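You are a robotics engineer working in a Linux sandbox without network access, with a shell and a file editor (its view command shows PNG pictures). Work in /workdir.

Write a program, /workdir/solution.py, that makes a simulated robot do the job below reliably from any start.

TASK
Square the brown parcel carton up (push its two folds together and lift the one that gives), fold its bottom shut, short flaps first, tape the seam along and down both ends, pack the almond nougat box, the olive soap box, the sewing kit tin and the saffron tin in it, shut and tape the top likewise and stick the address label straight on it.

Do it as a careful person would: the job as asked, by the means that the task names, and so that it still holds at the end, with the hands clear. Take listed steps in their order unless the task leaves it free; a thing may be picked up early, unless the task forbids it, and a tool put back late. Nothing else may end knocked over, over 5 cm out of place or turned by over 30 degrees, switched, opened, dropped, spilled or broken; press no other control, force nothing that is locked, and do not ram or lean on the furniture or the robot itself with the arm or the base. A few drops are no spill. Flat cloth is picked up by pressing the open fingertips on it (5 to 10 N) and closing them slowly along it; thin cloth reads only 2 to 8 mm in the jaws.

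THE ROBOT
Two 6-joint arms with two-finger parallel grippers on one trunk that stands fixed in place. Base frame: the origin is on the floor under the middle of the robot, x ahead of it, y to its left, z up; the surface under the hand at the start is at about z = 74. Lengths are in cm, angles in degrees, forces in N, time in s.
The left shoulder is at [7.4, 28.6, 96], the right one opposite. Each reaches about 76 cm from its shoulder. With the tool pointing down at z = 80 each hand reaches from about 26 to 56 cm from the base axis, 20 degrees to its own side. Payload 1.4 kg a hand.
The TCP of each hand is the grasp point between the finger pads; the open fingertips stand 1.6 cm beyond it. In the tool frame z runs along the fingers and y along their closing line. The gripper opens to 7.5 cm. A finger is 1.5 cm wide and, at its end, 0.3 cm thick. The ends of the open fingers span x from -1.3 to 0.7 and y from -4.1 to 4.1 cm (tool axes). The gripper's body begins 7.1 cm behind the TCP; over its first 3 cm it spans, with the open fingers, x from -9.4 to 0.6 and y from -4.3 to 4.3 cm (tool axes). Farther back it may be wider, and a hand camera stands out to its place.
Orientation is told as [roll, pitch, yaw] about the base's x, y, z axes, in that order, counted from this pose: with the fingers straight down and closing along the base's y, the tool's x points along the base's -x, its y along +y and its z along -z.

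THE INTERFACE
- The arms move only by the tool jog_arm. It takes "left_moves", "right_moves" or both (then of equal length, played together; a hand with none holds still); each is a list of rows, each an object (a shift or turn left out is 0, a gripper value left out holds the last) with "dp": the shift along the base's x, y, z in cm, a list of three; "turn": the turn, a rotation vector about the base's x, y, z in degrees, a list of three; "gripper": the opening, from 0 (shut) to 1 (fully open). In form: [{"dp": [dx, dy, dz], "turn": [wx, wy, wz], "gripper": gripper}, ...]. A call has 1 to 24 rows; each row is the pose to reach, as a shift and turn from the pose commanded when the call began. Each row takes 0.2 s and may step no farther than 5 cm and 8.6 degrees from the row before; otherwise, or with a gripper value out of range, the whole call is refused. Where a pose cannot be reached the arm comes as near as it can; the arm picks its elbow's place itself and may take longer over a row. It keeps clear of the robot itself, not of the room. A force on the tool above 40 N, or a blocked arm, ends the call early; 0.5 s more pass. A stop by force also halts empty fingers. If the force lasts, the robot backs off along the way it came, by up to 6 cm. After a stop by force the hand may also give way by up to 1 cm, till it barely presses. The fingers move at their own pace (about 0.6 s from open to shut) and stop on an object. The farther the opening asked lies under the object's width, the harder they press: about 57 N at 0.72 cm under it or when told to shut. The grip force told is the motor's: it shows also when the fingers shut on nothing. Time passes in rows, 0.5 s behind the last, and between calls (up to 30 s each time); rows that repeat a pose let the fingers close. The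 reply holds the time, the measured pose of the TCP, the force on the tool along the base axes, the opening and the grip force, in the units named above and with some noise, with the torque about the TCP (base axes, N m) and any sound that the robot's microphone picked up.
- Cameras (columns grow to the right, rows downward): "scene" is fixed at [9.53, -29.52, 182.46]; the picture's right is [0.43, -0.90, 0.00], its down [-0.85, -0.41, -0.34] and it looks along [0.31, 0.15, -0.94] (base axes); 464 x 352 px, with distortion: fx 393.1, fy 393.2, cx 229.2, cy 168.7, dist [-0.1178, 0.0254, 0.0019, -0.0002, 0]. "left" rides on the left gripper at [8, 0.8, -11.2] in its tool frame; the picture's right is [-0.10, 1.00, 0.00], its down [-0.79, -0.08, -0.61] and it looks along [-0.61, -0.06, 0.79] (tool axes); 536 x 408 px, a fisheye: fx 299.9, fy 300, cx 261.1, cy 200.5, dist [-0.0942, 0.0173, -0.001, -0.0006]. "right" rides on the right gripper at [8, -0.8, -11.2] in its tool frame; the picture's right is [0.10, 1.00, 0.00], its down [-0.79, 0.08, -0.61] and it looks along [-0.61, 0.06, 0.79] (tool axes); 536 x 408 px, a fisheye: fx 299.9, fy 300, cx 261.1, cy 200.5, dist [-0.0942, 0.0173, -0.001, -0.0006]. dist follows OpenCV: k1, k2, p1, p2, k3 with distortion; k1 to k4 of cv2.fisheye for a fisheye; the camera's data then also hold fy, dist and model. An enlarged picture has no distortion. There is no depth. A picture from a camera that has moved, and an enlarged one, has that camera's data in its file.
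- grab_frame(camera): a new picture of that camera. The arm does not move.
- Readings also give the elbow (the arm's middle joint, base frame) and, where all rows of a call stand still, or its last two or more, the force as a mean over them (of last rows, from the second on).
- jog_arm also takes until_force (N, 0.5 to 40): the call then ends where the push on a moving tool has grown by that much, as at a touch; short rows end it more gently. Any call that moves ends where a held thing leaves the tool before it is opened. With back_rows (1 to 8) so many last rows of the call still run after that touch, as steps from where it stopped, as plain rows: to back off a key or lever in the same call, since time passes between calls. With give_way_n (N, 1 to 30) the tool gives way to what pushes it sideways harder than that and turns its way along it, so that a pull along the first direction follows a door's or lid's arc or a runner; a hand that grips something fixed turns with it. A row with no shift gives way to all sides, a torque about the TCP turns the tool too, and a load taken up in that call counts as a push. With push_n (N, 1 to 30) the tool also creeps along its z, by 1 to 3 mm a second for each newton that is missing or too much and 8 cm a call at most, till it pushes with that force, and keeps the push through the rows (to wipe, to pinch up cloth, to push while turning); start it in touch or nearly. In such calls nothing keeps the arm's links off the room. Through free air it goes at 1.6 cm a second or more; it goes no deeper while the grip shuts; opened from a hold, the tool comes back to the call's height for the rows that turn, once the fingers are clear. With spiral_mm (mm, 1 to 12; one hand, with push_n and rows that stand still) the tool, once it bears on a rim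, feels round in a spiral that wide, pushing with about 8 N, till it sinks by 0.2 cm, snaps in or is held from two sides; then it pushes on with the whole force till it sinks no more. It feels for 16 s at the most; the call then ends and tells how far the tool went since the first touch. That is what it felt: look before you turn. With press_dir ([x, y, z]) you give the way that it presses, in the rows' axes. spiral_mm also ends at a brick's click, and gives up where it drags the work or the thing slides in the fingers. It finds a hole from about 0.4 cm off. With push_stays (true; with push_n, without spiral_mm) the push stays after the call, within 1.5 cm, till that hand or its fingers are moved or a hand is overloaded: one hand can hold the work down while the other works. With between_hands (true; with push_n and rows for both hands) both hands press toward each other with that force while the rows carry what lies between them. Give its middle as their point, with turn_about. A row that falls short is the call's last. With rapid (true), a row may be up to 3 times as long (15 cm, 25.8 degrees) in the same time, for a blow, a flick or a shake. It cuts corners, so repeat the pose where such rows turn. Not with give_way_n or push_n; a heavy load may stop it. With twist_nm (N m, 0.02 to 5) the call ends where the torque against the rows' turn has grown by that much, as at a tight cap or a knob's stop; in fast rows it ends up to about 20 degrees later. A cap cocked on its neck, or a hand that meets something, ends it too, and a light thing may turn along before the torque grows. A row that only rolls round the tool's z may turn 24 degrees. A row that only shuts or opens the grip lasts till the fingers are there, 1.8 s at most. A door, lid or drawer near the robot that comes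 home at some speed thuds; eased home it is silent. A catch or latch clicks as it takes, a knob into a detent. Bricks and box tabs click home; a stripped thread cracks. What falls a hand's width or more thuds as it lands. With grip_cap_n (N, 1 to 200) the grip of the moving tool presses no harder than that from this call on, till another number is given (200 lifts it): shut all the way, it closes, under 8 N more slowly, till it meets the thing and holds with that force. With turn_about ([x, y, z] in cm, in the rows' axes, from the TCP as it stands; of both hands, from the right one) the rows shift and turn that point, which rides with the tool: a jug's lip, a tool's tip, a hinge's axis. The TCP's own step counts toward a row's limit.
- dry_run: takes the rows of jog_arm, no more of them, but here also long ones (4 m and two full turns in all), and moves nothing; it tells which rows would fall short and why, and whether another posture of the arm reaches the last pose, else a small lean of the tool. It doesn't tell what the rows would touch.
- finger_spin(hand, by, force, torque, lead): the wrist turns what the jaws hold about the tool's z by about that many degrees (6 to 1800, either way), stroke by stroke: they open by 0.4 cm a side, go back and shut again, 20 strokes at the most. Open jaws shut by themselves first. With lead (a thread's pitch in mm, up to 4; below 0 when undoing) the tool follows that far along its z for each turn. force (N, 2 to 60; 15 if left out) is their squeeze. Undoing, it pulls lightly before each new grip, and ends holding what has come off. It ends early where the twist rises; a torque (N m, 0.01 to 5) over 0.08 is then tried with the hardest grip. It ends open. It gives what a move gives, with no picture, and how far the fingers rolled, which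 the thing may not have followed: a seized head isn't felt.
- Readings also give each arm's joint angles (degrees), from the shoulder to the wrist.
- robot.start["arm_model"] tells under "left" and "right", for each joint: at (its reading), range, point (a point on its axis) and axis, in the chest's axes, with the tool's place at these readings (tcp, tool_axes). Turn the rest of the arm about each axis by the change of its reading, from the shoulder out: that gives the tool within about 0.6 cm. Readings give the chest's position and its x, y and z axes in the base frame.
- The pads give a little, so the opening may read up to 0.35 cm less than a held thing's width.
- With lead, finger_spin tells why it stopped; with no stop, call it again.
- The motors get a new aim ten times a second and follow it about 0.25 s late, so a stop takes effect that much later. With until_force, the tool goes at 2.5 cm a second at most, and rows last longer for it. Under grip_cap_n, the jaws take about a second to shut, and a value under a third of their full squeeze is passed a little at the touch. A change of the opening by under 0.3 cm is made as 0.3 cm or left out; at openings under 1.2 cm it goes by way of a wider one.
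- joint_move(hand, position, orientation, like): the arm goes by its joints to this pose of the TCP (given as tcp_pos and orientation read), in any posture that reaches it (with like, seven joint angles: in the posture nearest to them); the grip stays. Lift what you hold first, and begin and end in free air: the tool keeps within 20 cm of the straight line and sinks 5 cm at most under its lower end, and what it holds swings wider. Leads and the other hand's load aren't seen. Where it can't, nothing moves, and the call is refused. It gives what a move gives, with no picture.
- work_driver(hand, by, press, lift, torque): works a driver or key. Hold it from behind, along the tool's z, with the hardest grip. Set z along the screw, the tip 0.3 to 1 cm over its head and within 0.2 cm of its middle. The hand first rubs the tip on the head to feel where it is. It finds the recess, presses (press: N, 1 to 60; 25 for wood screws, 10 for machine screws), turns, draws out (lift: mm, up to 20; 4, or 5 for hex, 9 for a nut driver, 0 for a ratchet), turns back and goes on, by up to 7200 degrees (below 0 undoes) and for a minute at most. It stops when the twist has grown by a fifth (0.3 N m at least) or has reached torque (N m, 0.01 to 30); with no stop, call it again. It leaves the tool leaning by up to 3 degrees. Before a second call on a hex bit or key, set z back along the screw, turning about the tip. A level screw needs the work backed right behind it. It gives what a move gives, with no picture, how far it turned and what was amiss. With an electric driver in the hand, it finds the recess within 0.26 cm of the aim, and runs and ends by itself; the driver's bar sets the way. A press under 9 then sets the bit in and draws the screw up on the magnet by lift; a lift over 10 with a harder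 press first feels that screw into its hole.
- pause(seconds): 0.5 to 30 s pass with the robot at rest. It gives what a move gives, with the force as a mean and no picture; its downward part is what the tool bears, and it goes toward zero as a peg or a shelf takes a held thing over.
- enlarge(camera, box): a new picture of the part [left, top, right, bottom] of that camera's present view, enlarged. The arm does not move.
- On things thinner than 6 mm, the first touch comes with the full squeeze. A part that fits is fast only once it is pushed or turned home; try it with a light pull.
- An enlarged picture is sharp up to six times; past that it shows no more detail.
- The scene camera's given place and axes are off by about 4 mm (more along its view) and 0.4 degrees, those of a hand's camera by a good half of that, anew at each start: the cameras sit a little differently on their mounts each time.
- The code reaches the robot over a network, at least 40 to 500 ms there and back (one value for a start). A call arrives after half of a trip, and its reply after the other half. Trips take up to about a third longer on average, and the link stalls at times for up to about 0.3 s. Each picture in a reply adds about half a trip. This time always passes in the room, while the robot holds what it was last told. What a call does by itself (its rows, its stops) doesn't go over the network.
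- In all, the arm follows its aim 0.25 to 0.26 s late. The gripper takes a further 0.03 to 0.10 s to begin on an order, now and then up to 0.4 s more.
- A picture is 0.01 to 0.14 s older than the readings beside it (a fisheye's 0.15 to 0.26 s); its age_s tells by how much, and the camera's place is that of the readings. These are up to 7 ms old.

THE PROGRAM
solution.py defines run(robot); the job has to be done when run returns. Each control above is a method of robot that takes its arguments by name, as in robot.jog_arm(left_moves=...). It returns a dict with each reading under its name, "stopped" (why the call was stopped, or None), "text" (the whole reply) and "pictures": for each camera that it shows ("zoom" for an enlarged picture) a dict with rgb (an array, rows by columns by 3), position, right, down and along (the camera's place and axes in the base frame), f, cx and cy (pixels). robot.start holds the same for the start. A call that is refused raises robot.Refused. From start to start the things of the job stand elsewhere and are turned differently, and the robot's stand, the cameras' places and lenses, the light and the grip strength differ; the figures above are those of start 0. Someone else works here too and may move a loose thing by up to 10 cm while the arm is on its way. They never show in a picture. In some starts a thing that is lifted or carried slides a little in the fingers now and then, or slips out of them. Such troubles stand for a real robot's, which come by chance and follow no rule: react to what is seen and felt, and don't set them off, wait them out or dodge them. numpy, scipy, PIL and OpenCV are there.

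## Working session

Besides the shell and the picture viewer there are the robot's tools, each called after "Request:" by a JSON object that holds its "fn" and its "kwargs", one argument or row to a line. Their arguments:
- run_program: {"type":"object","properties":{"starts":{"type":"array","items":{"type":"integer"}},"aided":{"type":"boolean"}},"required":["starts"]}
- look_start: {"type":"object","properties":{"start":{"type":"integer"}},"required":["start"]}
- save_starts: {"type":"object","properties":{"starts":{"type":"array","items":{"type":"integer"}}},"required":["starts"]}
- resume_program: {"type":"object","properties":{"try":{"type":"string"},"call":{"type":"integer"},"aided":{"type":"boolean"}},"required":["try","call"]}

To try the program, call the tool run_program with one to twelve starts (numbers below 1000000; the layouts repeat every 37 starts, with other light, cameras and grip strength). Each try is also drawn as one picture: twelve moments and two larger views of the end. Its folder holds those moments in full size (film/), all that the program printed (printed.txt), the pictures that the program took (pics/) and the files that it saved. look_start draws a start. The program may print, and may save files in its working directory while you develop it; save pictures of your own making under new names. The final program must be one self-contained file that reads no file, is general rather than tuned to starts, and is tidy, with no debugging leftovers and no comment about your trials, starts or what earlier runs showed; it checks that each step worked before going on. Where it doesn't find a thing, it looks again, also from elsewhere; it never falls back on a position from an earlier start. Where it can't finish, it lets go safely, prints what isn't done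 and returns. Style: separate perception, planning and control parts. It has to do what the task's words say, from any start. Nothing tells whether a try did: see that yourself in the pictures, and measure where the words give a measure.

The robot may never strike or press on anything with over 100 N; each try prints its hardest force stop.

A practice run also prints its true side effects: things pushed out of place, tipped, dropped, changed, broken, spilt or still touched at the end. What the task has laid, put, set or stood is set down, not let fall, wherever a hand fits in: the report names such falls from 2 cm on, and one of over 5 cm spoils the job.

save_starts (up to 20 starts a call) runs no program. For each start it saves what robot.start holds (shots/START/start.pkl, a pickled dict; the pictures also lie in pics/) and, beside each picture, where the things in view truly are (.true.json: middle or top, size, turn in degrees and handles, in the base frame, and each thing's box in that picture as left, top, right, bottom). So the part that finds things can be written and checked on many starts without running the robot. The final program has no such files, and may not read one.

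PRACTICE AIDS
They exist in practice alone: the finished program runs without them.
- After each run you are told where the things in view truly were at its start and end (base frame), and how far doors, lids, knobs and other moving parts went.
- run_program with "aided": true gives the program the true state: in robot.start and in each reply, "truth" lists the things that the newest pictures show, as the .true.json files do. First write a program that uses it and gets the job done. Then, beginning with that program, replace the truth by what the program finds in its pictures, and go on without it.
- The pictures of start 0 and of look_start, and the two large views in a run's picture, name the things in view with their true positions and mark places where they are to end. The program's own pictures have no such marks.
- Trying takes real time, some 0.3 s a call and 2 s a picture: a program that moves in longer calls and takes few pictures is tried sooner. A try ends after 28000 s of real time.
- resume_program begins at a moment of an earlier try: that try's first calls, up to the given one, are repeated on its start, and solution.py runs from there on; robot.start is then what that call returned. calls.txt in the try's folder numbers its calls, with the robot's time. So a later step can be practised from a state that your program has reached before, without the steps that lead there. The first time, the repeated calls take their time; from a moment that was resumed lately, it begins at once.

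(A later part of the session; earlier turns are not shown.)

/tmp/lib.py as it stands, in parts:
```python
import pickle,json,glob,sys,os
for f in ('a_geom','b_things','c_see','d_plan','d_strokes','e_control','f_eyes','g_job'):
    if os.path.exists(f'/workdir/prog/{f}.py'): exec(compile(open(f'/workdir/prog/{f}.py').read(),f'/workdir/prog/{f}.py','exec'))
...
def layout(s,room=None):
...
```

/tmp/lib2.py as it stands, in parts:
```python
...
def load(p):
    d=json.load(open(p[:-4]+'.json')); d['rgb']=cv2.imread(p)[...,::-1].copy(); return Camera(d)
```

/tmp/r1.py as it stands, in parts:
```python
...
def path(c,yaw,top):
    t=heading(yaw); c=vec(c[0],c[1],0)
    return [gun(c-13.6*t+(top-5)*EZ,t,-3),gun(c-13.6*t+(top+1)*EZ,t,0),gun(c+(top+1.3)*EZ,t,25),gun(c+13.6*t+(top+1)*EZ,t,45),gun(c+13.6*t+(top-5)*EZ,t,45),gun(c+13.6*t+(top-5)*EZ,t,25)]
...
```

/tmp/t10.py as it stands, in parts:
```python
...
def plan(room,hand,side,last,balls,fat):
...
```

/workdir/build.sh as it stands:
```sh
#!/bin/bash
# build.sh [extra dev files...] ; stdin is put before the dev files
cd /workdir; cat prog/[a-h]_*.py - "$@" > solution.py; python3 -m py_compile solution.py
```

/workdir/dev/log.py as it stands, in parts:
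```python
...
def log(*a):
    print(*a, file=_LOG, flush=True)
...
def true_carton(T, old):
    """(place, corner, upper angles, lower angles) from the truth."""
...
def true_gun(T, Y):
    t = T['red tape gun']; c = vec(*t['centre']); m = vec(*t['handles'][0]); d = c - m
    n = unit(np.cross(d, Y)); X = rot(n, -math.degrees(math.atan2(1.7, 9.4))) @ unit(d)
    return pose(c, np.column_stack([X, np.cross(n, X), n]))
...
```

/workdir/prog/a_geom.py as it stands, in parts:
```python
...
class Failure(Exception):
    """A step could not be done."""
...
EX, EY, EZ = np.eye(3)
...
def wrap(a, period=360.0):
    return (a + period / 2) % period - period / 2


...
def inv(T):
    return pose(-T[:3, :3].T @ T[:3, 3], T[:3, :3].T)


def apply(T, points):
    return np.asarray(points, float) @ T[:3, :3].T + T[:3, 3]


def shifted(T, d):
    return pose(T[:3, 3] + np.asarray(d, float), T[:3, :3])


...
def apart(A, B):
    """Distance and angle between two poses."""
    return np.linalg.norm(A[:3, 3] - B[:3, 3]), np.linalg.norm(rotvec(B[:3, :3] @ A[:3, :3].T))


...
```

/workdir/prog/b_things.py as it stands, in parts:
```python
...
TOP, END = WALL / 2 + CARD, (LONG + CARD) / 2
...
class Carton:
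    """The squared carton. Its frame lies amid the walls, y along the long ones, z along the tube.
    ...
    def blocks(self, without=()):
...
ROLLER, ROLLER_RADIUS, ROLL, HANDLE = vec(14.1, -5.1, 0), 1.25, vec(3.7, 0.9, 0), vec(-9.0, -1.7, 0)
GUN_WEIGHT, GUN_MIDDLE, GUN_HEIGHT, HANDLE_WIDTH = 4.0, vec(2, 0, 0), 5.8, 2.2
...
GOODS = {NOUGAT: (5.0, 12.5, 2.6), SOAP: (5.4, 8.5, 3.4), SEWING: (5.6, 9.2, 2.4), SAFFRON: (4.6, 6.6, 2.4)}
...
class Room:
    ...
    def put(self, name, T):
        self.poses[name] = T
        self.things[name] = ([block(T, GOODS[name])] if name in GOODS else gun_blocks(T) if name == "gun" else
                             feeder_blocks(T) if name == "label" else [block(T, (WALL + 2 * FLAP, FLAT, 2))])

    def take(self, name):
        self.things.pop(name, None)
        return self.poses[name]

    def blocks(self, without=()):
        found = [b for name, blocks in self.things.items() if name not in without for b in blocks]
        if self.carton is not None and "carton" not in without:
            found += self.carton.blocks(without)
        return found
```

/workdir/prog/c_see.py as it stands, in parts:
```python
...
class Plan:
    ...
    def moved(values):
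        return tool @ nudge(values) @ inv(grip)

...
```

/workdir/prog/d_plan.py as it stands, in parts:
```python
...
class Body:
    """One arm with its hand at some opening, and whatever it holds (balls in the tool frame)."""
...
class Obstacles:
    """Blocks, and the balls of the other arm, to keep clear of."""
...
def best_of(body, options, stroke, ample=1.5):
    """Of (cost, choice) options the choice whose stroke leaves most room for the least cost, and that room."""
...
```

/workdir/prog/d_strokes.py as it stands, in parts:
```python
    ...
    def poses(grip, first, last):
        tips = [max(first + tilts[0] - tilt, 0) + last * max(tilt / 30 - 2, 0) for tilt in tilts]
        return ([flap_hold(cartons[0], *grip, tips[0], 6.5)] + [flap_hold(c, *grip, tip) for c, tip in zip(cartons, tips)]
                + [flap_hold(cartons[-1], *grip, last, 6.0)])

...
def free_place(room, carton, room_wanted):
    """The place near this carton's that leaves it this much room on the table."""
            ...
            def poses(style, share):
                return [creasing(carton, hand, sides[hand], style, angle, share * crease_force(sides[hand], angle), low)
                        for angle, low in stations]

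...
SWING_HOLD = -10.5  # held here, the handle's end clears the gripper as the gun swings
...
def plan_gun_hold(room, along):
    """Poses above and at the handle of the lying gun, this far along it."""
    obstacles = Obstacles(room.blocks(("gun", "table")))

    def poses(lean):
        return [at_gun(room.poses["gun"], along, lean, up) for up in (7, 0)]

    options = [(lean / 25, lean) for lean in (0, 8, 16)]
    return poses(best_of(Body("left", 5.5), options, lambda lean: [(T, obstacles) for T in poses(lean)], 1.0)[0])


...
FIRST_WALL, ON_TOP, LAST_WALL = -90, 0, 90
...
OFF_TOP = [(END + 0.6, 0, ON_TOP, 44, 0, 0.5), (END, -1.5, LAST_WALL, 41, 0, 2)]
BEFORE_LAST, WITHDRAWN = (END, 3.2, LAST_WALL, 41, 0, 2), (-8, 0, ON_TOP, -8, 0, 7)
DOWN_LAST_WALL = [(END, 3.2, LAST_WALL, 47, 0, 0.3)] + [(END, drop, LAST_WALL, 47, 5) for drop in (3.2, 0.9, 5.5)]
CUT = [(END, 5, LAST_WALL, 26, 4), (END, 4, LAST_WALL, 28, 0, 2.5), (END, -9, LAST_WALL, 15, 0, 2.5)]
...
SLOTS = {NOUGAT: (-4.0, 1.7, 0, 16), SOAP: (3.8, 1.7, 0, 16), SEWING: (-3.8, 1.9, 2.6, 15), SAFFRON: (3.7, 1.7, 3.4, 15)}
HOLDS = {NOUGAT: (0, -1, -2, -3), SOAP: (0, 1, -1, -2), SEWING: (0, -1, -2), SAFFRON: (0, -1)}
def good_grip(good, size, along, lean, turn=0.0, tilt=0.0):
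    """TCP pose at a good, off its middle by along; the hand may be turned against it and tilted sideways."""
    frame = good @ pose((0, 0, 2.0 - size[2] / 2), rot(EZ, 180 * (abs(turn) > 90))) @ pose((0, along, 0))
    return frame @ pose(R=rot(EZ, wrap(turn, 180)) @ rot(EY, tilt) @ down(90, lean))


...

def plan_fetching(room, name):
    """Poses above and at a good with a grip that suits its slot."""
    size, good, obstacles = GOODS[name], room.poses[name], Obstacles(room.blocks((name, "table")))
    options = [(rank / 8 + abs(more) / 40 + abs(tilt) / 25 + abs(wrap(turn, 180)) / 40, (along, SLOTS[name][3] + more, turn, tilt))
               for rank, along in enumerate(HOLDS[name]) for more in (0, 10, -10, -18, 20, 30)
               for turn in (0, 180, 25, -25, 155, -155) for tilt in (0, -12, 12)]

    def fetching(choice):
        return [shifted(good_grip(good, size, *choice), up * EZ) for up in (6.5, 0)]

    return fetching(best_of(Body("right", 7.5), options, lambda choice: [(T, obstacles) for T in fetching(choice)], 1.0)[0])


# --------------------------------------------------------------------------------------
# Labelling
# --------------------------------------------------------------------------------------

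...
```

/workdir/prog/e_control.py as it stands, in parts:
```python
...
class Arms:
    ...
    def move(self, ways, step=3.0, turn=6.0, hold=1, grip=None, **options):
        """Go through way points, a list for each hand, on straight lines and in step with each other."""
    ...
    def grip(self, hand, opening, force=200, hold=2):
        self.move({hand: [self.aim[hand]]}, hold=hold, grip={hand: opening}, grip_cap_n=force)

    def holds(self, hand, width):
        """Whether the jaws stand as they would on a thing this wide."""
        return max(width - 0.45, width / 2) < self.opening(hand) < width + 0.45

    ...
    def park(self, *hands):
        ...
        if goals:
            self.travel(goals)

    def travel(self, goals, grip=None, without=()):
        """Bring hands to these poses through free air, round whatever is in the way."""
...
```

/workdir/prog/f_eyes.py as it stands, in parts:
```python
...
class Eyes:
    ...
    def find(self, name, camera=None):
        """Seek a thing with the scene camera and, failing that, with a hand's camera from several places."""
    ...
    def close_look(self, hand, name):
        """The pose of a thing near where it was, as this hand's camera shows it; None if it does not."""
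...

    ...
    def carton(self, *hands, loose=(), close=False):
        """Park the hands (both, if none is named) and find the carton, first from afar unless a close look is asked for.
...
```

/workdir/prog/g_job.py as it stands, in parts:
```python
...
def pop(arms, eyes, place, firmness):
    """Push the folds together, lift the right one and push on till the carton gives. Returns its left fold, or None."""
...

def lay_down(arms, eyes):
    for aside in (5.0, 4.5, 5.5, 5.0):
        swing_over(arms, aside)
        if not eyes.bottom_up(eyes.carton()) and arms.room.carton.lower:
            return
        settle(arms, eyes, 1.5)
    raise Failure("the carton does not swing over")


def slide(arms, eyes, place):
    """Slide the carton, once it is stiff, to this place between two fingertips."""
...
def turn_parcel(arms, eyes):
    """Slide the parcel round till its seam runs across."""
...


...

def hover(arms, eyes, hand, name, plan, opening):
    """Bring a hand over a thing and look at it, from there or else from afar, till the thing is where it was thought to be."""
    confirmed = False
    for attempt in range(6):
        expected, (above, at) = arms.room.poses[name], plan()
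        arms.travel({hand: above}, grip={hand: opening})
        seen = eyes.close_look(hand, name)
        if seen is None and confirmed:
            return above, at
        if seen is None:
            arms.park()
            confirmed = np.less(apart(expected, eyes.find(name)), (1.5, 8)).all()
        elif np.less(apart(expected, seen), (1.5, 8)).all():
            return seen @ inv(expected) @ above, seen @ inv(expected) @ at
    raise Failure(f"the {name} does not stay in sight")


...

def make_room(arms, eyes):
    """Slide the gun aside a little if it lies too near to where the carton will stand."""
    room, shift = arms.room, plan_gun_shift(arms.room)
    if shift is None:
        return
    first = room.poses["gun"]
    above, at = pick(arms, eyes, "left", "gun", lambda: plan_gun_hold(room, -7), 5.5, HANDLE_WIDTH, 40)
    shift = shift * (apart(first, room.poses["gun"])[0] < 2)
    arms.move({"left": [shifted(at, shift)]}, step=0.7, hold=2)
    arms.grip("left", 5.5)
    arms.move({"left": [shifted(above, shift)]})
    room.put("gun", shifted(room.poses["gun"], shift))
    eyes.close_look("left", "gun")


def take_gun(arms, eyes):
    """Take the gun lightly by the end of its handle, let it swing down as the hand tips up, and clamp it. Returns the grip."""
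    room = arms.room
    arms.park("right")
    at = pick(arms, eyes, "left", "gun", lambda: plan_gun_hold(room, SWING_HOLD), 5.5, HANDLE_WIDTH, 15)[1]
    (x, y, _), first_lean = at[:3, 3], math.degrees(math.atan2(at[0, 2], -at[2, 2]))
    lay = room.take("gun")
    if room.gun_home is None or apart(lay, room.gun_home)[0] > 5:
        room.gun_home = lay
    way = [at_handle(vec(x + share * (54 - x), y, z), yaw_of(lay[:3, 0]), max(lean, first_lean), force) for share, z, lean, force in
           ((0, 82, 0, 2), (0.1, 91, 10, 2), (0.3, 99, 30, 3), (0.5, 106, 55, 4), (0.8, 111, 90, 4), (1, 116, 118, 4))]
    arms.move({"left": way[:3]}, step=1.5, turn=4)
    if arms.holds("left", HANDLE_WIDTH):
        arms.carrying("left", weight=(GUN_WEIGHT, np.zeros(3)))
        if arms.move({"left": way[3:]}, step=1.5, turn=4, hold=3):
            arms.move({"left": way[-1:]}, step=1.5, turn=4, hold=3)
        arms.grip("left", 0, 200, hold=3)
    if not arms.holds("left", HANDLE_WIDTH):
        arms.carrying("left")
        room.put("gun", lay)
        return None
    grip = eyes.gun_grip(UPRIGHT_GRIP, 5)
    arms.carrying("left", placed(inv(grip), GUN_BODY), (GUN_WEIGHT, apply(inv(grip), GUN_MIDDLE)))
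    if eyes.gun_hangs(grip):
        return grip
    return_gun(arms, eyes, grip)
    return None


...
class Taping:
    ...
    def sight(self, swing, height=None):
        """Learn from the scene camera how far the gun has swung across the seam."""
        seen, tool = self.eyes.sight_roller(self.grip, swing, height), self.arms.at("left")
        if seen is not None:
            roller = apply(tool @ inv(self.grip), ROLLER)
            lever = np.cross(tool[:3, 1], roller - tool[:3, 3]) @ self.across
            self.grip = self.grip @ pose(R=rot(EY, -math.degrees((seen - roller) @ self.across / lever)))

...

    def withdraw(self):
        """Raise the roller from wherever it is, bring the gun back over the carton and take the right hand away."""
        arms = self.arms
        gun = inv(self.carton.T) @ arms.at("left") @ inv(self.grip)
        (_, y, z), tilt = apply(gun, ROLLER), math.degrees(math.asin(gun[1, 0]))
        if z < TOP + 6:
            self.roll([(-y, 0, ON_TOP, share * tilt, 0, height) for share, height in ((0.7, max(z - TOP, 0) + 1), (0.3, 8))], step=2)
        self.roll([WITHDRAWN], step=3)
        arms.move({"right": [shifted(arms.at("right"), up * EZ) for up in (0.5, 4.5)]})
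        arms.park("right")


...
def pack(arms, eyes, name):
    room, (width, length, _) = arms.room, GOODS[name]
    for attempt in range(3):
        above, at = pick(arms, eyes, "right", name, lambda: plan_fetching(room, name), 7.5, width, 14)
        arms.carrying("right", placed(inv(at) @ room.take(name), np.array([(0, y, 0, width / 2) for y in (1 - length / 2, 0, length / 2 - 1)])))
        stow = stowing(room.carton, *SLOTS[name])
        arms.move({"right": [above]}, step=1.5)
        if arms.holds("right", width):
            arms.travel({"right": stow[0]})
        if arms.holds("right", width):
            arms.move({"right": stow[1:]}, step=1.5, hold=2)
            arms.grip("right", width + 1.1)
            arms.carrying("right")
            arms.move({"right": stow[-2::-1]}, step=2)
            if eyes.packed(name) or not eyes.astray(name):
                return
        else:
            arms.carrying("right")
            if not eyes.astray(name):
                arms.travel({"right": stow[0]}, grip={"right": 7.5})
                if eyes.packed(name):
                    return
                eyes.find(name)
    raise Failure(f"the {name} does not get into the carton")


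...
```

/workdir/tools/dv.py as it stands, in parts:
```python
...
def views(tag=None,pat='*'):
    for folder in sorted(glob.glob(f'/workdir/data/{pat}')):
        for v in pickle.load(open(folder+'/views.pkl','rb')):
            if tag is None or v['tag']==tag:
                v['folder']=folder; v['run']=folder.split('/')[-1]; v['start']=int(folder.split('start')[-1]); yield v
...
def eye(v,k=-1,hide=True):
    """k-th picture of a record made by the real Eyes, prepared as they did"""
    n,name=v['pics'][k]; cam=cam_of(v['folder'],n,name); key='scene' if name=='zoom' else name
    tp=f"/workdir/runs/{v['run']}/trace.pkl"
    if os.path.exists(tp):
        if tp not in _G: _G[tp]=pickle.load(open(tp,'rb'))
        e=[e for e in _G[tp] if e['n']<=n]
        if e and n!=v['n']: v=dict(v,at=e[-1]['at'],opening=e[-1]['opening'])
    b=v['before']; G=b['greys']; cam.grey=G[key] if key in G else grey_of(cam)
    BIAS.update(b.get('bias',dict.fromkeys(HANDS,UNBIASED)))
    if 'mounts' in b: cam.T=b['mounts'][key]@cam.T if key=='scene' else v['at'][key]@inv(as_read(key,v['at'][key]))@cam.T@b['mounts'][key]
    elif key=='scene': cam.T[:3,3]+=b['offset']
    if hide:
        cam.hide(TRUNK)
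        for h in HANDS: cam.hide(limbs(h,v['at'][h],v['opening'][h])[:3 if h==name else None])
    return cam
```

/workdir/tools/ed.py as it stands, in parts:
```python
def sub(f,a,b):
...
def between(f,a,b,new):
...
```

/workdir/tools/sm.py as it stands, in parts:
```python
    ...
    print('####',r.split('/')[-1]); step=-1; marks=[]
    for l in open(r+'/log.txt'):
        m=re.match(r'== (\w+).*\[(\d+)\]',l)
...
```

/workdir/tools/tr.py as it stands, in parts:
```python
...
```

```bash
cd /workdir; export OMP_NUM_THREADS=1 OPENBLAS_NUM_THREADS=1; cat > /tmp/lw.py <<'E'
exec(open('/workdir/tools/dv.py').read())
import re
for run in sorted(glob.glob('/workdir/runs/14[5-8]_*')):
    name=run.split('/')[-1]
    if not os.path.exists(run+'/trace.pkl'): continue
    TR=pickle.load(open(run+'/trace.pkl','rb')); V=pickle.load(open(run+'/views.pkl','rb'))
    L=open(run+'/log.txt').read(); H={int(m[0]):m[1] for m in re.findall(r'HEARD (\d+) \S+ (.*)',L)}
    m=re.search(r'== 10 tape the top \[(\d+)\]',L)
    if not m: continue
    S=[v for v in V if v['tag']=='sight_roller' and v['n']>int(m[1]) and 'red tape gun' in v['truth']]
    for v in S:
        nxt=[e for e in TR if e['n']>v['n']]
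        if any(w['n']>v['n'] and w['n']<v['n']+4 for w in S): continue
        C=Carton(*v['room']['carton']); tc=true_carton(v['truth'],C); C=C.moved(tc[0]); 
        G=true_gun(v['truth'],v['at']['left'][:3,1]); g=inv(G)@v['at']['left']
        if apply(inv(C.T)@G,ROLLER)[1]>0: continue
        s=f'{name[-10:]} dz{tc[5]}'
        for e in nxt[:8]:
            if e['phase'].split('/')[-1]!='roll' or 'withdraw' in e['phase']: break
            X=inv(C.T)@e['at']['left']@inv(g); r=apply(X,ROLLER)
            s+=f" |{-r[1]-END:.1f},{r[2]-TOP-tc[5]:.1f},n{r[0]:.1f},g{math.degrees(math.asin(X[1,0])):.0f}"+(' '+H[e['n']].replace('rip','r').replace('snap','S').replace(', ','') if e['n'] in H else '')
        print(s)
E
python3 /tmp/lw.py
```

```text
45_start49 dz-0.3 |-1.0,1.2,n-1.5,g46 |3.0,1.7,n-0.7,g42 |3.0,-2.8,n-0.7,g42 |2.9,-3.1,n-1.2,g42 |0.4,-4.6,n-1.3,g49 |3.7,8.8,n-1.2,g16 SrS
45_start59 dz-0.2 |0.5,0.8,n-0.4,g44 |3.0,1.9,n0.8,g43 |3.2,-2.6,n1.0,g43 |3.2,-3.1,n-0.4,g43 |0.4,-4.6,n-0.7,g49 |4.0,8.8,n-0.3,g17 SrS
147_start4 dz-0.2 |-0.4,1.1,n-0.3,g46 |2.9,2.6,n0.7,g43 |3.0,-2.0,n0.7,g43 |3.0,-2.2,n0.5,g43 |3.0,-2.2,n0.5,g43 |3.0,-2.2,n0.5,g43
147_start4 dz-0.3 |-0.9,1.4,n-0.1,g46 |2.5,2.8,n0.9,g43 |2.6,-1.6,n0.9,g43 |2.5,-2.1,n0.2,g44 |2.5,-2.1,n0.2,g44 |2.5,-2.1,n0.2,g44 |3.5,9.4,n-2.0,g16 S
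147_start4 dz-0.3 |-0.5,1.3,n-0.1,g45 |2.9,2.2,n0.5,g42 |2.9,-2.4,n0.6,g42 |2.9,-2.6,n0.4,g42 |2.9,-2.6,n0.3,g42 |2.9,-2.5,n0.4,g42 |3.3,8.6,n-1.8,g17 S
147_start4 dz-0.3 |-0.9,1.4,n0.1,g46 |2.7,2.8,n1.1,g43 |2.7,-1.7,n1.0,g43 |2.7,-2.1,n0.5,g44 |2.7,-2.1,n0.5,g44 |2.7,-2.1,n0.4,g44
147_start9 dz-0.2 |-0.5,1.2,n-0.3,g46 |3.0,1.7,n0.7,g42 |3.1,-3.0,n0.6,g42 |3.0,-3.6,n-0.3,g42 |0.4,-4.8,n-0.4,g49 |3.5,8.5,n-0.1,g16 SrS
48_start16 dz-0.2 |-0.2,1.1,n-0.5,g44 |2.5,1.6,n0.2,g42 |2.7,-3.0,n0.3,g42 |2.7,-3.4,n-0.6,g42 |0.3,-4.9,n-0.7,g47 rrSr |3.6,8.4,n-0.5,g16 S
48_start23 dz-0.2 |-1.4,1.2,n-0.3,g45 |2.3,1.6,n0.5,g42 |2.4,-2.8,n0.6,g42 |2.4,-3.3,n-0.2,g42 |0.4,-5.0,n-0.1,g47 rrSr |3.0,8.7,n-0.3,g16 S
48_start26 dz-0.2 |-0.9,1.1,n-0.4,g45 |3.0,1.8,n0.7,g42 |3.1,-2.8,n0.6,g42 |2.9,-3.3,n0.0,g42 |0.5,-4.9,n-0.3,g48 rrSr |3.6,8.7,n0.2,g16 S
48_start27 dz-0.2 |-0.9,1.2,n-0.7,g46 |3.0,1.6,n0.7,g42 |3.1,-2.7,n0.7,g42 |2.8,-3.4,n-0.4,g43 |0.5,-4.8,n-0.5,g49 |3.5,8.6,n-0.2,g16 SrS
48_start32 dz-0.2 |-0.8,1.4,n-0.9,g45 |2.7,1.9,n0.0,g42 |2.8,-2.8,n0.1,g42 |2.8,-3.3,n-0.6,g42 |0.5,-4.8,n-0.9,g48 rrSr |3.3,8.8,n-0.6,g16 S
48_start33 dz-0.2 |-1.3,1.1,n-1.3,g45 |2.5,1.7,n0.1,g41 |2.8,-2.9,n0.2,g41 |2.6,-3.2,n-0.7,g41 |0.6,-4.9,n-0.7,g47 rrSr |3.1,8.8,n-1.0,g16 S
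48_start34 dz-0.2 |-1.0,1.2,n-0.2,g45 |2.2,1.7,n0.7,g42 |2.5,-2.8,n0.9,g42 |2.4,-3.2,n-0.1,g42 |0.5,-5.0,n-0.2,g47 SrrSr |3.1,8.6,n-0.2,g16 S
48_start34 dz-0.3 |-1.5,1.4,n-0.3,g46 |2.3,1.9,n0.7,g42 |2.4,-2.6,n0.7,g42 |2.3,-3.1,n-0.2,g42 |0.4,-4.8,n-0.2,g47 SrrSr |3.0,8.9,n-0.3,g16 S
48_start34 dz-0.3 |-1.8,1.3,n-0.2,g46 |2.0,1.9,n0.6,g42 |2.1,-2.5,n0.6,g42 |1.9,-3.0,n0.0,g42 |0.4,-4.7,n0.0,g47 |2.7,8.8,n-0.2,g16 SrS
48_start41 dz-0.2 |-0.1,1.1,n0.1,g45 S |1.6,2.5,n0.8,g44 |1.5,-1.7,n0.9,g44 |1.6,-2.2,n0.1,g44 |1.6,-2.3,n0.1,g44 |1.6,-2.3,n0.1,g44 |3.9,9.3,n-2.3,g16
48_start41 dz-0.3 |-0.1,1.2,n-0.1,g45 |1.6,2.4,n0.8,g43 |1.8,-1.6,n0.9,g43 |1.8,-1.6,n0.9,g43 |1.8,-1.7,n0.8,g43 |1.8,-1.7,n0.8,g43
48_start41 dz-0.3 |-0.8,1.5,n0.0,g46 |1.5,2.8,n1.0,g43 |1.6,-1.6,n1.1,g43 |1.4,-2.4,n0.0,g44 |0.2,-4.0,n-0.2,g46 Srrr |3.2,9.7,n0.2,g17 S
48_start41 dz-0.3 |-0.9,1.5,n-0.4,g46 |1.4,2.6,n0.7,g44 |1.6,-1.6,n0.9,g43 |1.4,-2.3,n-0.5,g44 |1.4,-2.3,n-0.5,g44 |3.5,9.9,n-0.4,g17 S
148_start6 dz-0.2 |-1.0,1.1,n-0.3,g45 |2.7,1.5,n0.6,g41 |2.9,-3.0,n0.6,g41 |2.9,-3.4,n-0.2,g41 |0.6,-5.0,n-0.2,g47 rrSr |3.5,8.7,n-0.1,g16 S
```

```bash
cd /workdir; cat /tmp/t16.py; cat tools/ed.py; grep -h "carton lay_down" runs/14*/log.txt | cut -c1-110 | head -30
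```

```text
exec(open('/workdir/tools/lib.py').read())
def pf(room,name,tilts,op):
    size, good, obstacles = GOODS[name], room.poses[name], Obstacles(room.blocks((name, "table","flat")))
    options = [(rank / 8 + abs(more) / 40 + abs(tilt) / 25 + abs(wrap(turn, 180)) / 40, (along, SLOTS[name][3] + more, turn, tilt))
               for rank, along in enumerate(HOLDS[name]) for more in (0, 10, -10, -18, 20, 30)
               for turn in (0, 180, 25, -25, 155, -155) for tilt in tilts]
    f=lambda choice:[shifted(good_grip(good, size, *choice), up * EZ) for up in (6.5, 0)]
    c,m=best_of(Body("right", op), options, lambda choice: [(T, obstacles) for T in f(choice)], 1.0)
    return c,round(float(m),1)
for s in range(int(sys.argv[1]),37,2):
    room=layout(s)
    for name in GOODS:
        a=pf(room,name,(0,-12,12),7.5)
        if a[0][3] or a[0][2] not in (0,180) or a[1]<0.6: print(s,name[:8],a,pf(room,name,(0,),7.5),pf(room,name,(0,),min(7.5,GOODS[name][0]+1.7)),flush=True)
        room.take(name)
def sub(f,a,b):
    f='/workdir/prog/'+f+'.py'
    s=open(f).read(); assert s.count(a)==1,(f,a,s.count(a)); open(f,'w').write(s.replace(a,b))
def between(f,a,b,new):
    f='/workdir/prog/'+f+'.py'
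    s=open(f).read(); assert s.count(a)==1,(f,a,s.count(a)); i=s.index(a); j=s.index(b,i+1) if b else len(s); open(f,'w').write(s[:i]+new+s[j:])
```

```bash
cd /workdir; export OMP_NUM_THREADS=1 OPENBLAS_NUM_THREADS=1; (timeout 250 python3 /tmp/t16.py 0 > /tmp/o0 & timeout 250 python3 /tmp/t16.py 1 > /tmp/o1; wait); sort -n /tmp/o0 /tmp/o1; for r in runs/14[5-8]*; do awk '/^== /{s=$2} s==4 && /carton/{print $4,$5,$6,$7; exit}' $r/log.txt; done; awk '/^== /{s=$2} s==4' runs/148_start13/log.txt | cut -c1-220
```

```text
1 almond n ((0, 16, 0, 0), 0.5) ((0, 16, 0, 0), 0.5) ((0, 16, 0, 0), 0.9)
2 saffron  ((0, 15, 0, 12), 4.0) ((0, 15, 25, 0), 1.3) ((0, 15, 25, 0), 1.3)
3 saffron  ((-1, 45, 155, 0), 0.8) ((-1, 45, 155, 0), 0.8) ((-1, 45, 155, 0), 0.9)
4 saffron  ((0, 15, 180, 0), 0.1) ((0, 15, 180, 0), 0.1) ((0, 15, 180, 0), 0.6)
5 saffron  ((0, 35, 25, 12), 2.9) ((0, 45, 25, 0), 0.2) ((0, 45, 25, 0), 0.2)
7 almond n ((0, 16, 0, -12), 1.1) ((0, 36, -155, 0), 2.4) ((0, 36, -155, 0), 2.4)
12 sewing k ((-2, 25, 0, 0), 0.1) ((-2, 25, 0, 0), 0.1) ((-2, 25, 0, 0), 0.1)
16 sewing k ((0, 15, 0, 12), 3.3) ((0, 25, 25, 0), 0.8) ((0, 25, 25, 0), 0.8)
17 saffron  ((0, 45, 25, 12), 3.7) ((-1, 45, 25, 0), -0.6) ((-1, 45, 25, 0), -0.6)
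19 sewing k ((-2, 15, 0, 0), -1.3) ((-2, 15, 0, 0), -1.3) ((-2, 15, 0, 0), -1.2)
22 almond n ((0, -2, 25, -12), 0.8) ((0, -2, 25, 0), 0.2) ((0, -2, 25, 0), 0.2)
22 sewing k ((-2, 15, 25, 0), 1.6) ((-2, 15, 25, 0), 1.6) ((-2, 15, 25, 0), 1.6)
28 saffron  ((0, 25, 25, 12), -0.2) ((0, 45, 25, 0), -0.5) ((0, 45, 25, 0), -0.0)
32 saffron  ((0, 15, 180, -12), -0.3) ((0, 35, 0, 0), -0.5) ((0, 35, 0, 0), -0.0)
34 almond n ((0, 16, 180, 12), 1.0) ((0, 16, 180, 0), 0.4) ((0, 16, 180, 0), 0.8)
35 saffron  ((0, 15, 0, 12), 2.8) ((-1, 25, 25, 0), 1.0) ((-1, 25, 25, 0), 1.0)
the carton over [237]
the carton over [256]
the carton over [222]
the carton over [224]
the carton over [233]
the carton over [210]
the carton over [214]
the carton over [212]
the carton over [221]
the carton over [213]
the carton over [221]
the carton over [225]
the carton over [221]
the carton over [230]
the carton over [213]
the carton over [226]
== 4 turn the carton over [210] t602
  [218] carton turn_over [42.6, 4.7, -46.6, 0.0] moved [-2.4, -0.4, -24.0] err [-0.1, -0.1, -1.2] corner 90/88.2 tilt 0 dz -0.0 {'far': 1, 'left': 0, 'right': 0, 'near': 1} {'far': 90}
  [218] bottom_up () False
  SHORT 220 carry/travel right row 12 (row 12: the arm would meet the other arm; short by 2.2 cm and 3.0 degrees)
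  SHORT 221 carry/travel right row 1 (row 1: the arm would meet the other arm; short by 2.5 cm and 2.0 degrees)
  SHORT 222 carry/travel right row 1 (row 1: the arm would meet the other arm; short by 2.6 cm and 2.0 degrees)
FAILED 222 Failure('an arm cannot get to where it is needed') travel:1781 < carry:2177 < stand_at:2199 < turn_over:2665 < run:2967
```

```bash
cd /workdir; for r in runs/14[5-8]*; do awk '/^== /{s=$2} s==4 && / carton turn_over/{printf "%s %s %s %s | ", $4,$5,$6,$7} END{print ""}' $r/log.txt; done; python3 tools/tr.py 148_start13 210 217 lr | cut -c1-220; sed -n '/^def turn_parcel/,/^# ---/p' prog/g_job.py
```

```text
[46.6, -0.8, -28.3, 0.0] | [41.2, 0.6, -46.4, 90.0] | 
[40.2, -1.9, -24.5, 0.0] | [37.5, 0.2, -46.0, 90.0] | 

[46.2, -6.1, -30.7, 0.0] | [42.0, -5.1, -57.6, 90.0] | 
[41.4, -5.7, -25.8, 0.0] | [37.0, -2.0, -48.6, 90.0] | 
[51.6, -4.6, -20.3, 0.0] | [40.8, -1.5, -51.2, 90.0] | 
[42.6, 4.7, -46.6, 0.0] | 
[45.5, 3.8, -26.7, 0.0] | [42.2, 4.6, -45.4, 90.0] | 

[46.2, 2.6, -26.9, 0.0] | [41.8, 2.8, -47.5, 90.0] | 
[45.2, -1.2, -27.8, 0.0] | [41.2, 0.8, -51.7, 90.0] | 
[45.1, -1.5, -28.3, 0.0] | [41.2, -0.5, -52.2, 90.0] | 
[45.4, 2.7, -23.2, 0.0] | [41.4, 2.8, -48.7, 90.0] | 
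[46.4, 3.5, -27.6, 0.0] | [40.3, 6.0, -43.0, 90.0] | 
[42.0, 1.4, -19.6, 0.0] | [39.7, 6.0, -42.7, 90.0] | 
[42.1, -6.6, -29.6, 0.0] | [36.7, -2.3, -49.6, 90.0] | 
[47.7, -0.5, -29.6, 0.0] | [41.8, -0.2, -54.7, 90.0] | 
[44.6, -6.6, -31.2, 0.0] | [41.1, -5.2, -61.3, 90.0] | 
[212] t610 travel | l tip 49.3,19.5,87.9 cmd 49.3,19.5,87.7 z(0.1,-0.9,-0.4) F -0,-1,2 o0.0 | r tip 25.6,-2.1,87.5 cmd 25.7,-2.0,87.5 z(0.3,0.8,-0.6) F -1,0,1 o0.0
[213] t614 swing_over | l tip 46.9,16.9,89.0 cmd 43.1,13.9,90.9 z(0.0,-0.9,-0.4) F 10,8,-2 o0.0 | r tip 27.9,0.4,89.5 cmd 33.6,2.2,95.7 z(0.3,0.8,-0.5) F -8,-8,0 o0.0
[214] t618 swing_over | l tip 47.1,12.0,96.7 cmd 47.1,12.1,97.0 z(0.1,-0.9,-0.3) F 2,1,-0 o0.0 | r tip 40.7,-3.5,97.8 cmd 40.8,-3.6,97.8 z(0.1,0.9,-0.5) F -2,0,0 o0.0
[215] t621 swing_over | l tip 47.0,11.9,91.6 cmd 46.8,12.1,89.5 z(0.1,-1.0,-0.3) F -1,-1,4 o0.0 | r tip 41.3,-3.4,91.4 cmd 41.2,-3.5,91.0 z(0.1,0.9,-0.4) F -0,-0,2 o0.0
[216] t623 swing_over | l tip 52.4,18.7,91.0 cmd 52.0,19.4,87.8 z(0.2,-0.9,-0.3) F -1,-2,5 o0.0 | r tip 38.4,-9.1,87.5 cmd 38.4,-9.2,87.6 z(0.1,0.8,-0.6) F -1,1,0 o0.0
[217] t628 travel | l tip 25.3,29.0,107.0 cmd 25.1,29.0,106.8 z(0.5,-0.0,-0.9) F 0,2,1 o0.0 | r tip 18.7,-50.6,104.8 cmd 18.6,-50.9,104.8 z(0.3,-0.4,-0.9) F 0,-2,2 o0.0
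def turn_parcel(arms, eyes):
    """Slide the parcel round till its seam runs across."""
    room = arms.room
    for attempt in range(2):
        if abs(room.carton.yaw) > 12:
            slide(arms, eyes, free_place(room, room.carton.moved(room.carton.place * (1, 1, 0, 1)), 4) + (0, 0, 5, 0))


# --------------------------------------------------------------------------------------
```

```bash
cd /workdir; export OMP_NUM_THREADS=1 OPENBLAS_NUM_THREADS=1; cat > /tmp/e1.py <<'E'
exec(open('/workdir/tools/ed.py').read())
between('g_job','def turn_parcel','# ----','''def slide_round(arms, eyes, yaw, leeway):
    """Slide the carton round till it is turned by about this much. It lags a little behind the fingertips."""
    room = arms.room
    for attempt in range(2):
        x, y, now, tilt = room.carton.place
        if abs(now - yaw) > leeway:
            slide(arms, eyes, free_place(room, room.carton.moved((x, y, yaw, tilt)), 4) + (0, 0, 5 * np.sign(yaw - now), 0))


''')
sub('g_job','    turn_parcel(arms, eyes)\n','    slide_round(arms, eyes, 0, 12)\n')
sub('g_job','    lay_down(arms, eyes)\n    stand_at','    lay_down(arms, eyes)\n    slide_round(arms, eyes, -22, 14)\n    stand_at')
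between('g_job','def hover','def make_room','''def hover(arms, eyes, hand, name, plan):
    """Bring a hand over a thing and look at it, from there or else from afar, till the thing is where it was thought to be."""
    confirmed = False
    for attempt in range(6):
        expected, (above, at, opening) = arms.room.poses[name], plan()
        arms.travel({hand: above}, grip={hand: opening})
        seen = eyes.close_look(hand, name)
        if seen is None and confirmed:
            return above, at, opening
        if seen is None:
            arms.park()
            confirmed = np.less(apart(expected, eyes.find(name)), (1.5, 8)).all()
        elif np.less(apart(expected, seen), (1.5, 8)).all():
            return seen @ inv(expected) @ above, seen @ inv(expected) @ at, opening
    raise Failure(f"the {name} does not stay in sight")


def pick(arms, eyes, hand, name, plan, width, force):
    """Close a hand on a thing, which may be moved up to the last. Returns the poses above it and at it."""
    for attempt in range(5):
        above, at, opening = hover(arms, eyes, hand, name, plan)
        expected = arms.room.poses[name]
        arms.move({hand: [above, at]}, step=1.5, hold=2, until_force=20)
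        seen = eyes.close_look(hand, name)
        slack = (opening - width) / 2 + 0.3
        if arms.at(hand)[2, 3] < at[2, 3] + 0.9 and (seen is None or np.less(apart(expected, seen), (1 + slack, 14)).all()):
            arms.grip(hand, 0, force, hold=5)
            if arms.holds(hand, width):
                arms.room.put(name, expected)
                return above, at
            arms.grip(hand, opening)
        arms.move({hand: [above]})
    raise Failure(f"the {name} does not come into the hand")


''')
sub('g_job','plan_gun_hold(room, -7), 5.5, HANDLE_WIDTH','plan_gun_hold(room, -7), HANDLE_WIDTH')
sub('g_job','plan_gun_hold(room, SWING_HOLD), 5.5, HANDLE_WIDTH','plan_gun_hold(room, SWING_HOLD), HANDLE_WIDTH')
sub('g_job','plan_fetching(room, name), 7.5, width','plan_fetching(room, name), width')
sub('d_strokes','''    """Poses above and at the handle of the lying gun, this far along it."""''','''    """Poses above and at the handle of the lying gun, this far along it, and the opening."""''')
sub('d_strokes','''    return poses(best_of(Body("left", 5.5), options, lambda lean: [(T, obstacles) for T in poses(lean)], 1.0)[0])''',
'''    return *poses(best_of(Body("left", 5.5), options, lambda lean: [(T, obstacles) for T in poses(lean)], 1.0)[0]), 5.5''')
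between('d_strokes','def plan_fetching','# ----','''def plan_fetching(room, name):
    """Poses above and at a good with a grip that suits its slot, and the opening. Tilted jaws hold badly, so they come last."""
    size, good, obstacles = GOODS[name], room.poses[name], Obstacles(room.blocks((name, "table")))
    options = [(rank / 8 + abs(more) / 40 + abs(tilt) / 8 + abs(wrap(turn, 180)) / 40, (along, SLOTS[name][3] + more, turn, tilt))
               for rank, along in enumerate(HOLDS[name]) for more in (0, 10, -10, -18, 20, 30)
               for turn in (0, 180, 25, -25, 155, -155) for tilt in (0, -12, 12)]

    def fetching(choice):
        return [shifted(good_grip(good, size, *choice), up * EZ) for up in (6.5, 0)]

    choice, spare = best_of(Body("right", 7.5), options, lambda choice: [(T, obstacles) for T in fetching(choice)], 1.0)
    least = min(size[0] + 1.8 + abs(wrap(choice[2], 180)) / 25, 7.5)
    return *fetching(choice), np.clip(7.5 + 2 * (spare - 0.8), least, 7.5)


''')
sub('d_strokes','BEFORE_LAST, WITHDRAWN = (END, 3.2, LAST_WALL, 41, 0, 2)','BEFORE_LAST, WITHDRAWN = (END, 2.0, LAST_WALL, 41, 0, 2)')
sub('d_strokes','[(END, 3.2, LAST_WALL, 47, 0, 0.3)] + [(END, drop, LAST_WALL, 47, 5) for drop in (3.2, 0.9, 5.5)]','[(END, 2.0, LAST_WALL, 47, 0, 0.3)] + [(END, drop, LAST_WALL, 47, 5) for drop in (2.0, 1.0, 5.5)]')
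E
python3 /tmp/e1.py; echo "" | ./build.sh dev/log.py; cat > /tmp/t17.py <<'E'
exec(open('/workdir/tools/lib.py').read())
for s in (2,5,7,17,28,32,34,4):
    room=layout(s); room.things.pop('flat',None); o=[]
    for name in GOODS:
        a,at,op=plan_fetching(room,name); o.append((round(float(op),1),round(float(at[2,1]),2))); room.take(name)
    print(s,o, len(plan_gun_hold(room,-7)))
E
python3 /tmp/t17.py; python3 -V; cat tools/lib.py | cut -c1-200 | head -20
```

```text
2 [(7.5, 0.0), (7.5, 0.0), (7.5, 0.0), (7.5, 0.0)] 3
5 [(7.5, 0.0), (7.5, 0.0), (7.5, 0.0), (7.4, 0.0)] 3
7 [(7.5, 0.0), (7.5, 0.0), (7.5, 0.0), (7.5, 0.0)] 3
17 [(7.5, 0.0), (7.5, 0.0), (7.5, 0.0), (7.5, 0.21)] 3
28 [(7.5, 0.0), (7.5, 0.0), (7.5, 0.0), (7.4, 0.0)] 3
32 [(7.5, 0.0), (7.5, 0.0), (7.5, 0.0), (6.4, 0.0)] 3
34 [(6.8, 0.0), (7.5, 0.0), (7.5, 0.0), (7.5, 0.0)] 3
4 [(7.5, 0.0), (7.5, 0.0), (7.5, 0.0), (6.4, 0.0)] 3
Python 3.13.15
import pickle,json,glob,sys,os
for f in ('a_geom','b_things','c_see','d_plan','d_strokes','e_control','f_eyes','g_job'):
    if os.path.exists(f'/workdir/prog/{f}.py'): exec(compile(open(f'/workdir/prog/{f}.py').read(),f'/workdir/prog/{f}.py','exec'))
np.set_printoptions(suppress=True, linewidth=200, precision=2)
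def truth1(s,pat='*'):
    T={}
    for f in sorted(glob.glob(f'/workdir/shots/{s}/pics/{pat}.true.json')):
        d=json.load(open(f)); d=d if isinstance(d,list) else d.get('things',d)
        T.update({t['name'].replace('brown parcel carton ',''):t for t in d})
    return T
def truth(s):
    T={}
    if s%37==3: T['red tape gun']=dict(centre=[55.,32.5,76.9],yaw=0.)
    for k in range(s%37,200,37): T.update(truth1(k))
    T.update(truth1(s))
    return T
def start_of(s): return pickle.load(open(f'/workdir/shots/{s}/start.pkl','rb'))
def scene_of(s): return Camera(start_of(s)['pictures']['scene'])
BOUNDS={22:(17,47,57,14),10:(21,58,64.7,17),15:(19,48,60,14),35:(30,63,75,27)}
def bounds(s): return BOUNDS.get(s%37) or pickle.load(open(f'/workdir/prog/bounds/b{s%37}.pkl','rb'))
```

Request:
{"fn": "run_program", "kwargs": {
  "starts": [2,3,5,7,14,18,19,21,28,68,20,17],
  "aided": true
}}

```text
start 2: the program ran to its end; ended at 1413 s after 456 calls; force stops 0; side effects: none; picture: runs/149_start2/film.png
truly, at the start (base frame, cm): almond nougat box middle [35.0, -33.2, 75.3], turned 27.0 degrees; brown parcel carton inside top [36.5, 14.5, 82.8], turned -90.0 degrees; olive soap box middle [27.3, -20.9, 75.7], turned -179.0 degrees; sewing kit tin middle [47.3, -31.0, 75.2], turned -78.0 degrees; saffron tin middle [58.2, -33.3, 75.2], turned 173.0 degrees; address label middle [45.5, 52.5, 81.5], turned -90.0 degrees; brown parcel carton left bottom flap middle [32.0, 18.0, 74.9], turned to 0.0 degrees (shut 90.0, open 0.0); brown parcel carton front bottom flap middle [31.6, 14.5, 74.2], turned to 0.0 degrees (shut 90.0, open 0.0); brown parcel carton left wall middle [41.0, 18.0, 74.9], turned to 2.0 degrees (shut 90.0, open 0.0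); brown parcel carton back bottom flap middle [31.6, -2.5, 75.2], turned to 0.0 degrees (shut 90.0, open 0.0); brown parcel carton back wall middle [41.0, -2.5, 75.2], turned to 178.0 degrees (shut 90.0, open 0.0); brown parcel carton left top flap middle [50.0, 18.0, 74.9], turned to 0.0 degrees (shut 90.0, open 0.0); brown parcel carton front top flap middle [50.4, 14.5, 74.2], turned to 0.0 degrees (shut 90.0, open 0.0); brown parcel carton back top flap middle [50.4, -2.5, 75.2], turned to 0.0 degrees (shut 90.0, open 0.0); red tape gun middle [44.4, 36.5, 76.9], turned 0.0 degrees; softener insert middle [37.5, -43.6, 75.9], turned -87.0 degrees
truly, at the end (base frame, cm): brown parcel carton middle [50.2, 3.5, 79.2], turned -88.0 degrees; address label middle [37.5, 2.5, 84.5], turned 180.0 degrees; drawer front panel middle [33.3, -60.0, 77.6], turned -90.0 degrees; softener insert middle [37.5, -43.6, 75.9], turned -87.0 degrees; liquid detergent gate middle [50.0, -44.0, 76.8], turned -85.0 degrees; bleach insert middle [36.5, -75.9, 75.9], turned -94.0 degrees
truly, parts that move: brown parcel carton left bottom flap turns from 90 (shut) to 0 (open) degrees: 0 at the start, -0.3 to 149 on the way, 89.7 at the end; brown parcel carton front bottom flap turns from 90 (shut) to 0 (open) degrees: 0 at the start, -1.5 to 90.3 on the way, 90 at the end; brown parcel carton left wall turns from 90 (shut) to 0 (open) degrees: 2 at the start, 2 to 135 on the way, 88.1 at the end; brown parcel carton back bottom flap turns from 90 (shut) to 0 (open) degrees: 0 at the start, -2.3 to 90.5 on the way, 90 at the end; brown parcel carton back wall turns from 90 (shut) to 0 (open) degrees: 178 at the start, 45 to 178 on the way, 91.9 at the end; brown parcel carton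 left top flap turns from 90 (shut) to 0 (open) degrees: 0 at the start, -0.1 to 112 on the way, 89.9 at the end; brown parcel carton front top flap turns from 90 (shut) to 0 (open) degrees: 0 at the start, -5.7 to 90.3 on the way, 90.2 at the end; brown parcel carton back top flap turns from 90 (shut) to 0 (open) degrees: 0 at the start, -0.1 to 90.3 on the way, 90.2 at the end

start 3: the program ran to its end; ended at 681 s after 229 calls; force stops 0; side effects: none; picture: runs/149_start3/film.png
truly, at the start (base frame, cm): almond nougat box middle [51.0, -40.5, 75.3], turned 83.0 degrees; brown parcel carton inside top [41.6, 7.8, 82.8], turned -66.0 degrees; olive soap box middle [46.9, -28.2, 75.7], turned -90.0 degrees; sewing kit tin middle [58.7, -26.1, 75.2], turned -62.0 degrees; saffron tin middle [69.7, -39.7, 75.2], turned 122.0 degrees; address label middle [57.9, 49.3, 81.5], turned -112.0 degrees; brown parcel carton left bottom flap middle [36.1, 9.2, 74.9], turned to 0.0 degrees (shut 90.0, open 0.0); brown parcel carton front bottom flap middle [37.1, 5.8, 74.2], turned to 0.0 degrees (shut 90.0, open 0.0); drawer front panel middle [43.3, -65.0, 77.6], turned -90.0 degrees; softener insert middle [47.5, -48.6, 75.9], turned -87.0 degrees; brown parcel carton left wall middle [44.3, 12.8, 74.9], turned to 2.0 degrees (shut 90.0, open 0.0); brown parcel carton back bottom flap middle [44.0, -9.7, 75.2], turned to 0.0 degrees (shut 90.0, open 0.0); brown parcel carton right bottom flap middle [45.7, -12.8, 74.5], turned to -0.0 degrees (shut 90.0, open 0.0); liquid detergent gate middle [60.0, -49.0, 76.8], turned -85.0 degrees; brown parcel carton back wall middle [52.6, -5.9, 75.2], turned to 178.0 degrees (shut 90.0, open 0.0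); brown parcel carton left top flap middle [52.5, 16.5, 74.9], turned to 0.0 degrees (shut 90.0, open 0.0)
truly, at the end (base frame, cm): brown parcel carton middle [38.2, 9.9, 87.6], turned -138.0 degrees; almond nougat box middle [51.0, -40.5, 75.3], turned 83.0 degrees; brown parcel carton inside top [44.0, 3.4, 92.1], turned -138.0 degrees; olive soap box middle [46.9, -28.2, 75.7], turned -90.0 degrees; sewing kit tin middle [58.7, -26.1, 75.2], turned -62.0 degrees; saffron tin middle [69.7, -39.7, 75.2], turned 122.0 degrees; address label middle [57.9, 49.3, 81.5], turned -112.0 degrees; brown parcel carton left wall middle [52.9, 11.4, 87.6], turned to 88.3 degrees (shut 90.0, open 0.0); brown parcel carton left bottom flap middle [49.6, 8.6, 91.9], turned to 95.0 degrees (shut 90.0, open 0.0); brown parcel carton left top flap middle [52.9, 11.4, 78.7], turned to -0.1 degrees (shut 90.0, open 0.0); brown parcel carton front bottom flap middle [41.1, 6.7, 92.7], turned to 90.4 degrees (shut 90.0, open 0.0); red tape gun middle [51.9, 38.6, 76.7], turned -24.0 degrees; brown parcel carton back bottom flap middle [46.5, -0.2, 92.7], turned to 90.5 degrees (shut 90.0, open 0.0); brown parcel carton front top flap middle [38.2, 9.9, 78.3], turned to 0.2 degrees (shut 90.0, open 0.0); brown parcel carton back wall middle [49.4, -3.4, 87.6], turned to 91.7 degrees (shut 90.0, open 0.0); brown parcel carton right bottom flap middle [38.0, -2.1, 91.7], turned to 98.0 degrees (shut 90.0, open 0.0)
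truly, parts that move: brown parcel carton left bottom flap turns from 90 (shut) to 0 (open) degrees: 0 at the start, -0.5 to 156.6 on the way, 95 at the end; brown parcel carton front bottom flap turns from 90 (shut) to 0 (open) degrees: 0 at the start, -0.3 to 90.4 on the way, 90.4 at the end; brown parcel carton left wall turns from 90 (shut) to 0 (open) degrees: 2 at the start, 2 to 135 on the way, 88.3 at the end; brown parcel carton back bottom flap turns from 90 (shut) to 0 (open) degrees: 0 at the start, -6.7 to 90.5 on the way, 90.5 at the end; brown parcel carton right bottom flap turns from 90 (shut) to 0 (open) degrees: -0 at the start, -0.1 to 161.5 on the way, 98 at the end; brown parcel carton back wall turns from 90 (shut) to 0 (open) degrees: 178 at the start, 45 to 178 on the way, 91.7 at the end; brown parcel carton left top flap turns from 90 (shut) to 0 (open) degrees: 0 at the start, -0.1 to 0 on the way, -0.1 at the end; brown parcel carton front top flap turns from 90 (shut) to 0 (open) degrees: 0 at the start, -3.9 to 1.4 on the way, 0.2 at the end
FAILED tape the bottom Failure('the gun is nowhere to be seen')

start 5: the program ran to its end; ended at 1299 s after 467 calls; force stops 0; side effects: none; picture: runs/149_start5/film.png
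truly, at the start (base frame, cm): almond nougat box middle [45.6, -35.4, 75.3], turned -72.0 degrees; brown parcel carton inside top [41.8, 7.3, 82.8], turned -95.0 degrees; olive soap box middle [32.7, -28.2, 75.7], turned 17.0 degrees; sewing kit tin middle [63.5, -32.7, 75.2], turned 71.0 degrees; saffron tin middle [64.3, -13.1, 75.2], turned -153.0 degrees; address label middle [51.4, 46.4, 81.5], turned -69.0 degrees; brown parcel carton left bottom flap middle [37.6, 11.2, 74.9], turned to 0.0 degrees (shut 90.0, open 0.0); brown parcel carton front bottom flap middle [36.9, 7.7, 74.2], turned to 0.0 degrees (shut 90.0, open 0.0); brown parcel carton left wall middle [46.5, 10.4, 74.9], turned to 2.0 degrees (shut 90.0, open 0.0); brown parcel carton back bottom flap middle [35.4, -9.2, 75.2], turned to 0.0 degrees (shut 90.0, open 0.0); brown parcel carton back wall middle [44.7, -10.1, 75.2], turned to 178.0 degrees (shut 90.0, open 0.0); brown parcel carton left top flap middle [55.5, 9.6, 74.9], turned to 0.0 degrees (shut 90.0, open 0.0); red tape gun middle [51.1, 30.4, 76.9], turned 1.0 degrees; brown parcel carton front top flap middle [55.5, 6.0, 74.2], turned to 0.0 degrees (shut 90.0, open 0.0); brown parcel carton back top flap middle [54.1, -10.9, 75.2], turned to 0.0 degrees (shut 90.0, open 0.0); label feeder middle [53.8, 47.3, 77.7], turned -69.0 degrees
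truly, at the end (base frame, cm): brown parcel carton middle [50.2, 3.8, 79.2], turned -89.0 degrees; address label middle [36.9, 3.2, 84.5], turned -179.0 degrees; brown parcel carton left top flap middle [41.5, 11.2, 83.9], turned to 89.9 degrees (shut 90.0, open 0.0); brown parcel carton left wall middle [41.3, 15.5, 79.2], turned to 88.4 degrees (shut 90.0, open 0.0); brown parcel carton back top flap middle [37.2, 3.0, 84.3], turned to 90.2 degrees (shut 90.0, open 0.0); drawer front panel middle [38.3, -65.0, 77.6], turned -90.0 degrees; softener insert middle [42.5, -48.6, 75.9], turned -87.0 degrees; brown parcel carton back wall middle [32.9, 2.9, 79.2], turned to 91.6 degrees (shut 90.0, open 0.0); brown parcel carton front top flap middle [45.9, 3.7, 84.3], turned to 90.2 degrees (shut 90.0, open 0.0); red tape gun middle [50.9, 30.6, 76.9], turned 1.0 degrees
truly, parts that move: brown parcel carton left bottom flap turns from 90 (shut) to 0 (open) degrees: 0 at the start, -0.4 to 147.3 on the way, 89.7 at the end; brown parcel carton front bottom flap turns from 90 (shut) to 0 (open) degrees: 0 at the start, -1.5 to 90.3 on the way, 90 at the end; brown parcel carton left wall turns from 90 (shut) to 0 (open) degrees: 2 at the start, 2 to 135 on the way, 88.4 at the end; brown parcel carton back bottom flap turns from 90 (shut) to 0 (open) degrees: 0 at the start, -6.5 to 90.5 on the way, 90 at the end; brown parcel carton back wall turns from 90 (shut) to 0 (open) degrees: 178 at the start, 45 to 178 on the way, 91.6 at the end; brown parcel carton left top flap turns from 90 (shut) to 0 (open) degrees: 0 at the start, -0.1 to 118.2 on the way, 89.9 at the end; brown parcel carton front top flap turns from 90 (shut) to 0 (open) degrees: 0 at the start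, -2.6 to 90.3 on the way, 90.2 at the end; brown parcel carton back top flap turns from 90 (shut) to 0 (open) degrees: 0 at the start, -0.7 to 90.3 on the way, 90.2 at the end

start 7: the program ran to its end; ended at 627 s after 226 calls; force stops 0; side effects: parcel right top is still touched; parcel front top is still touched; picture: runs/149_start7/film.png
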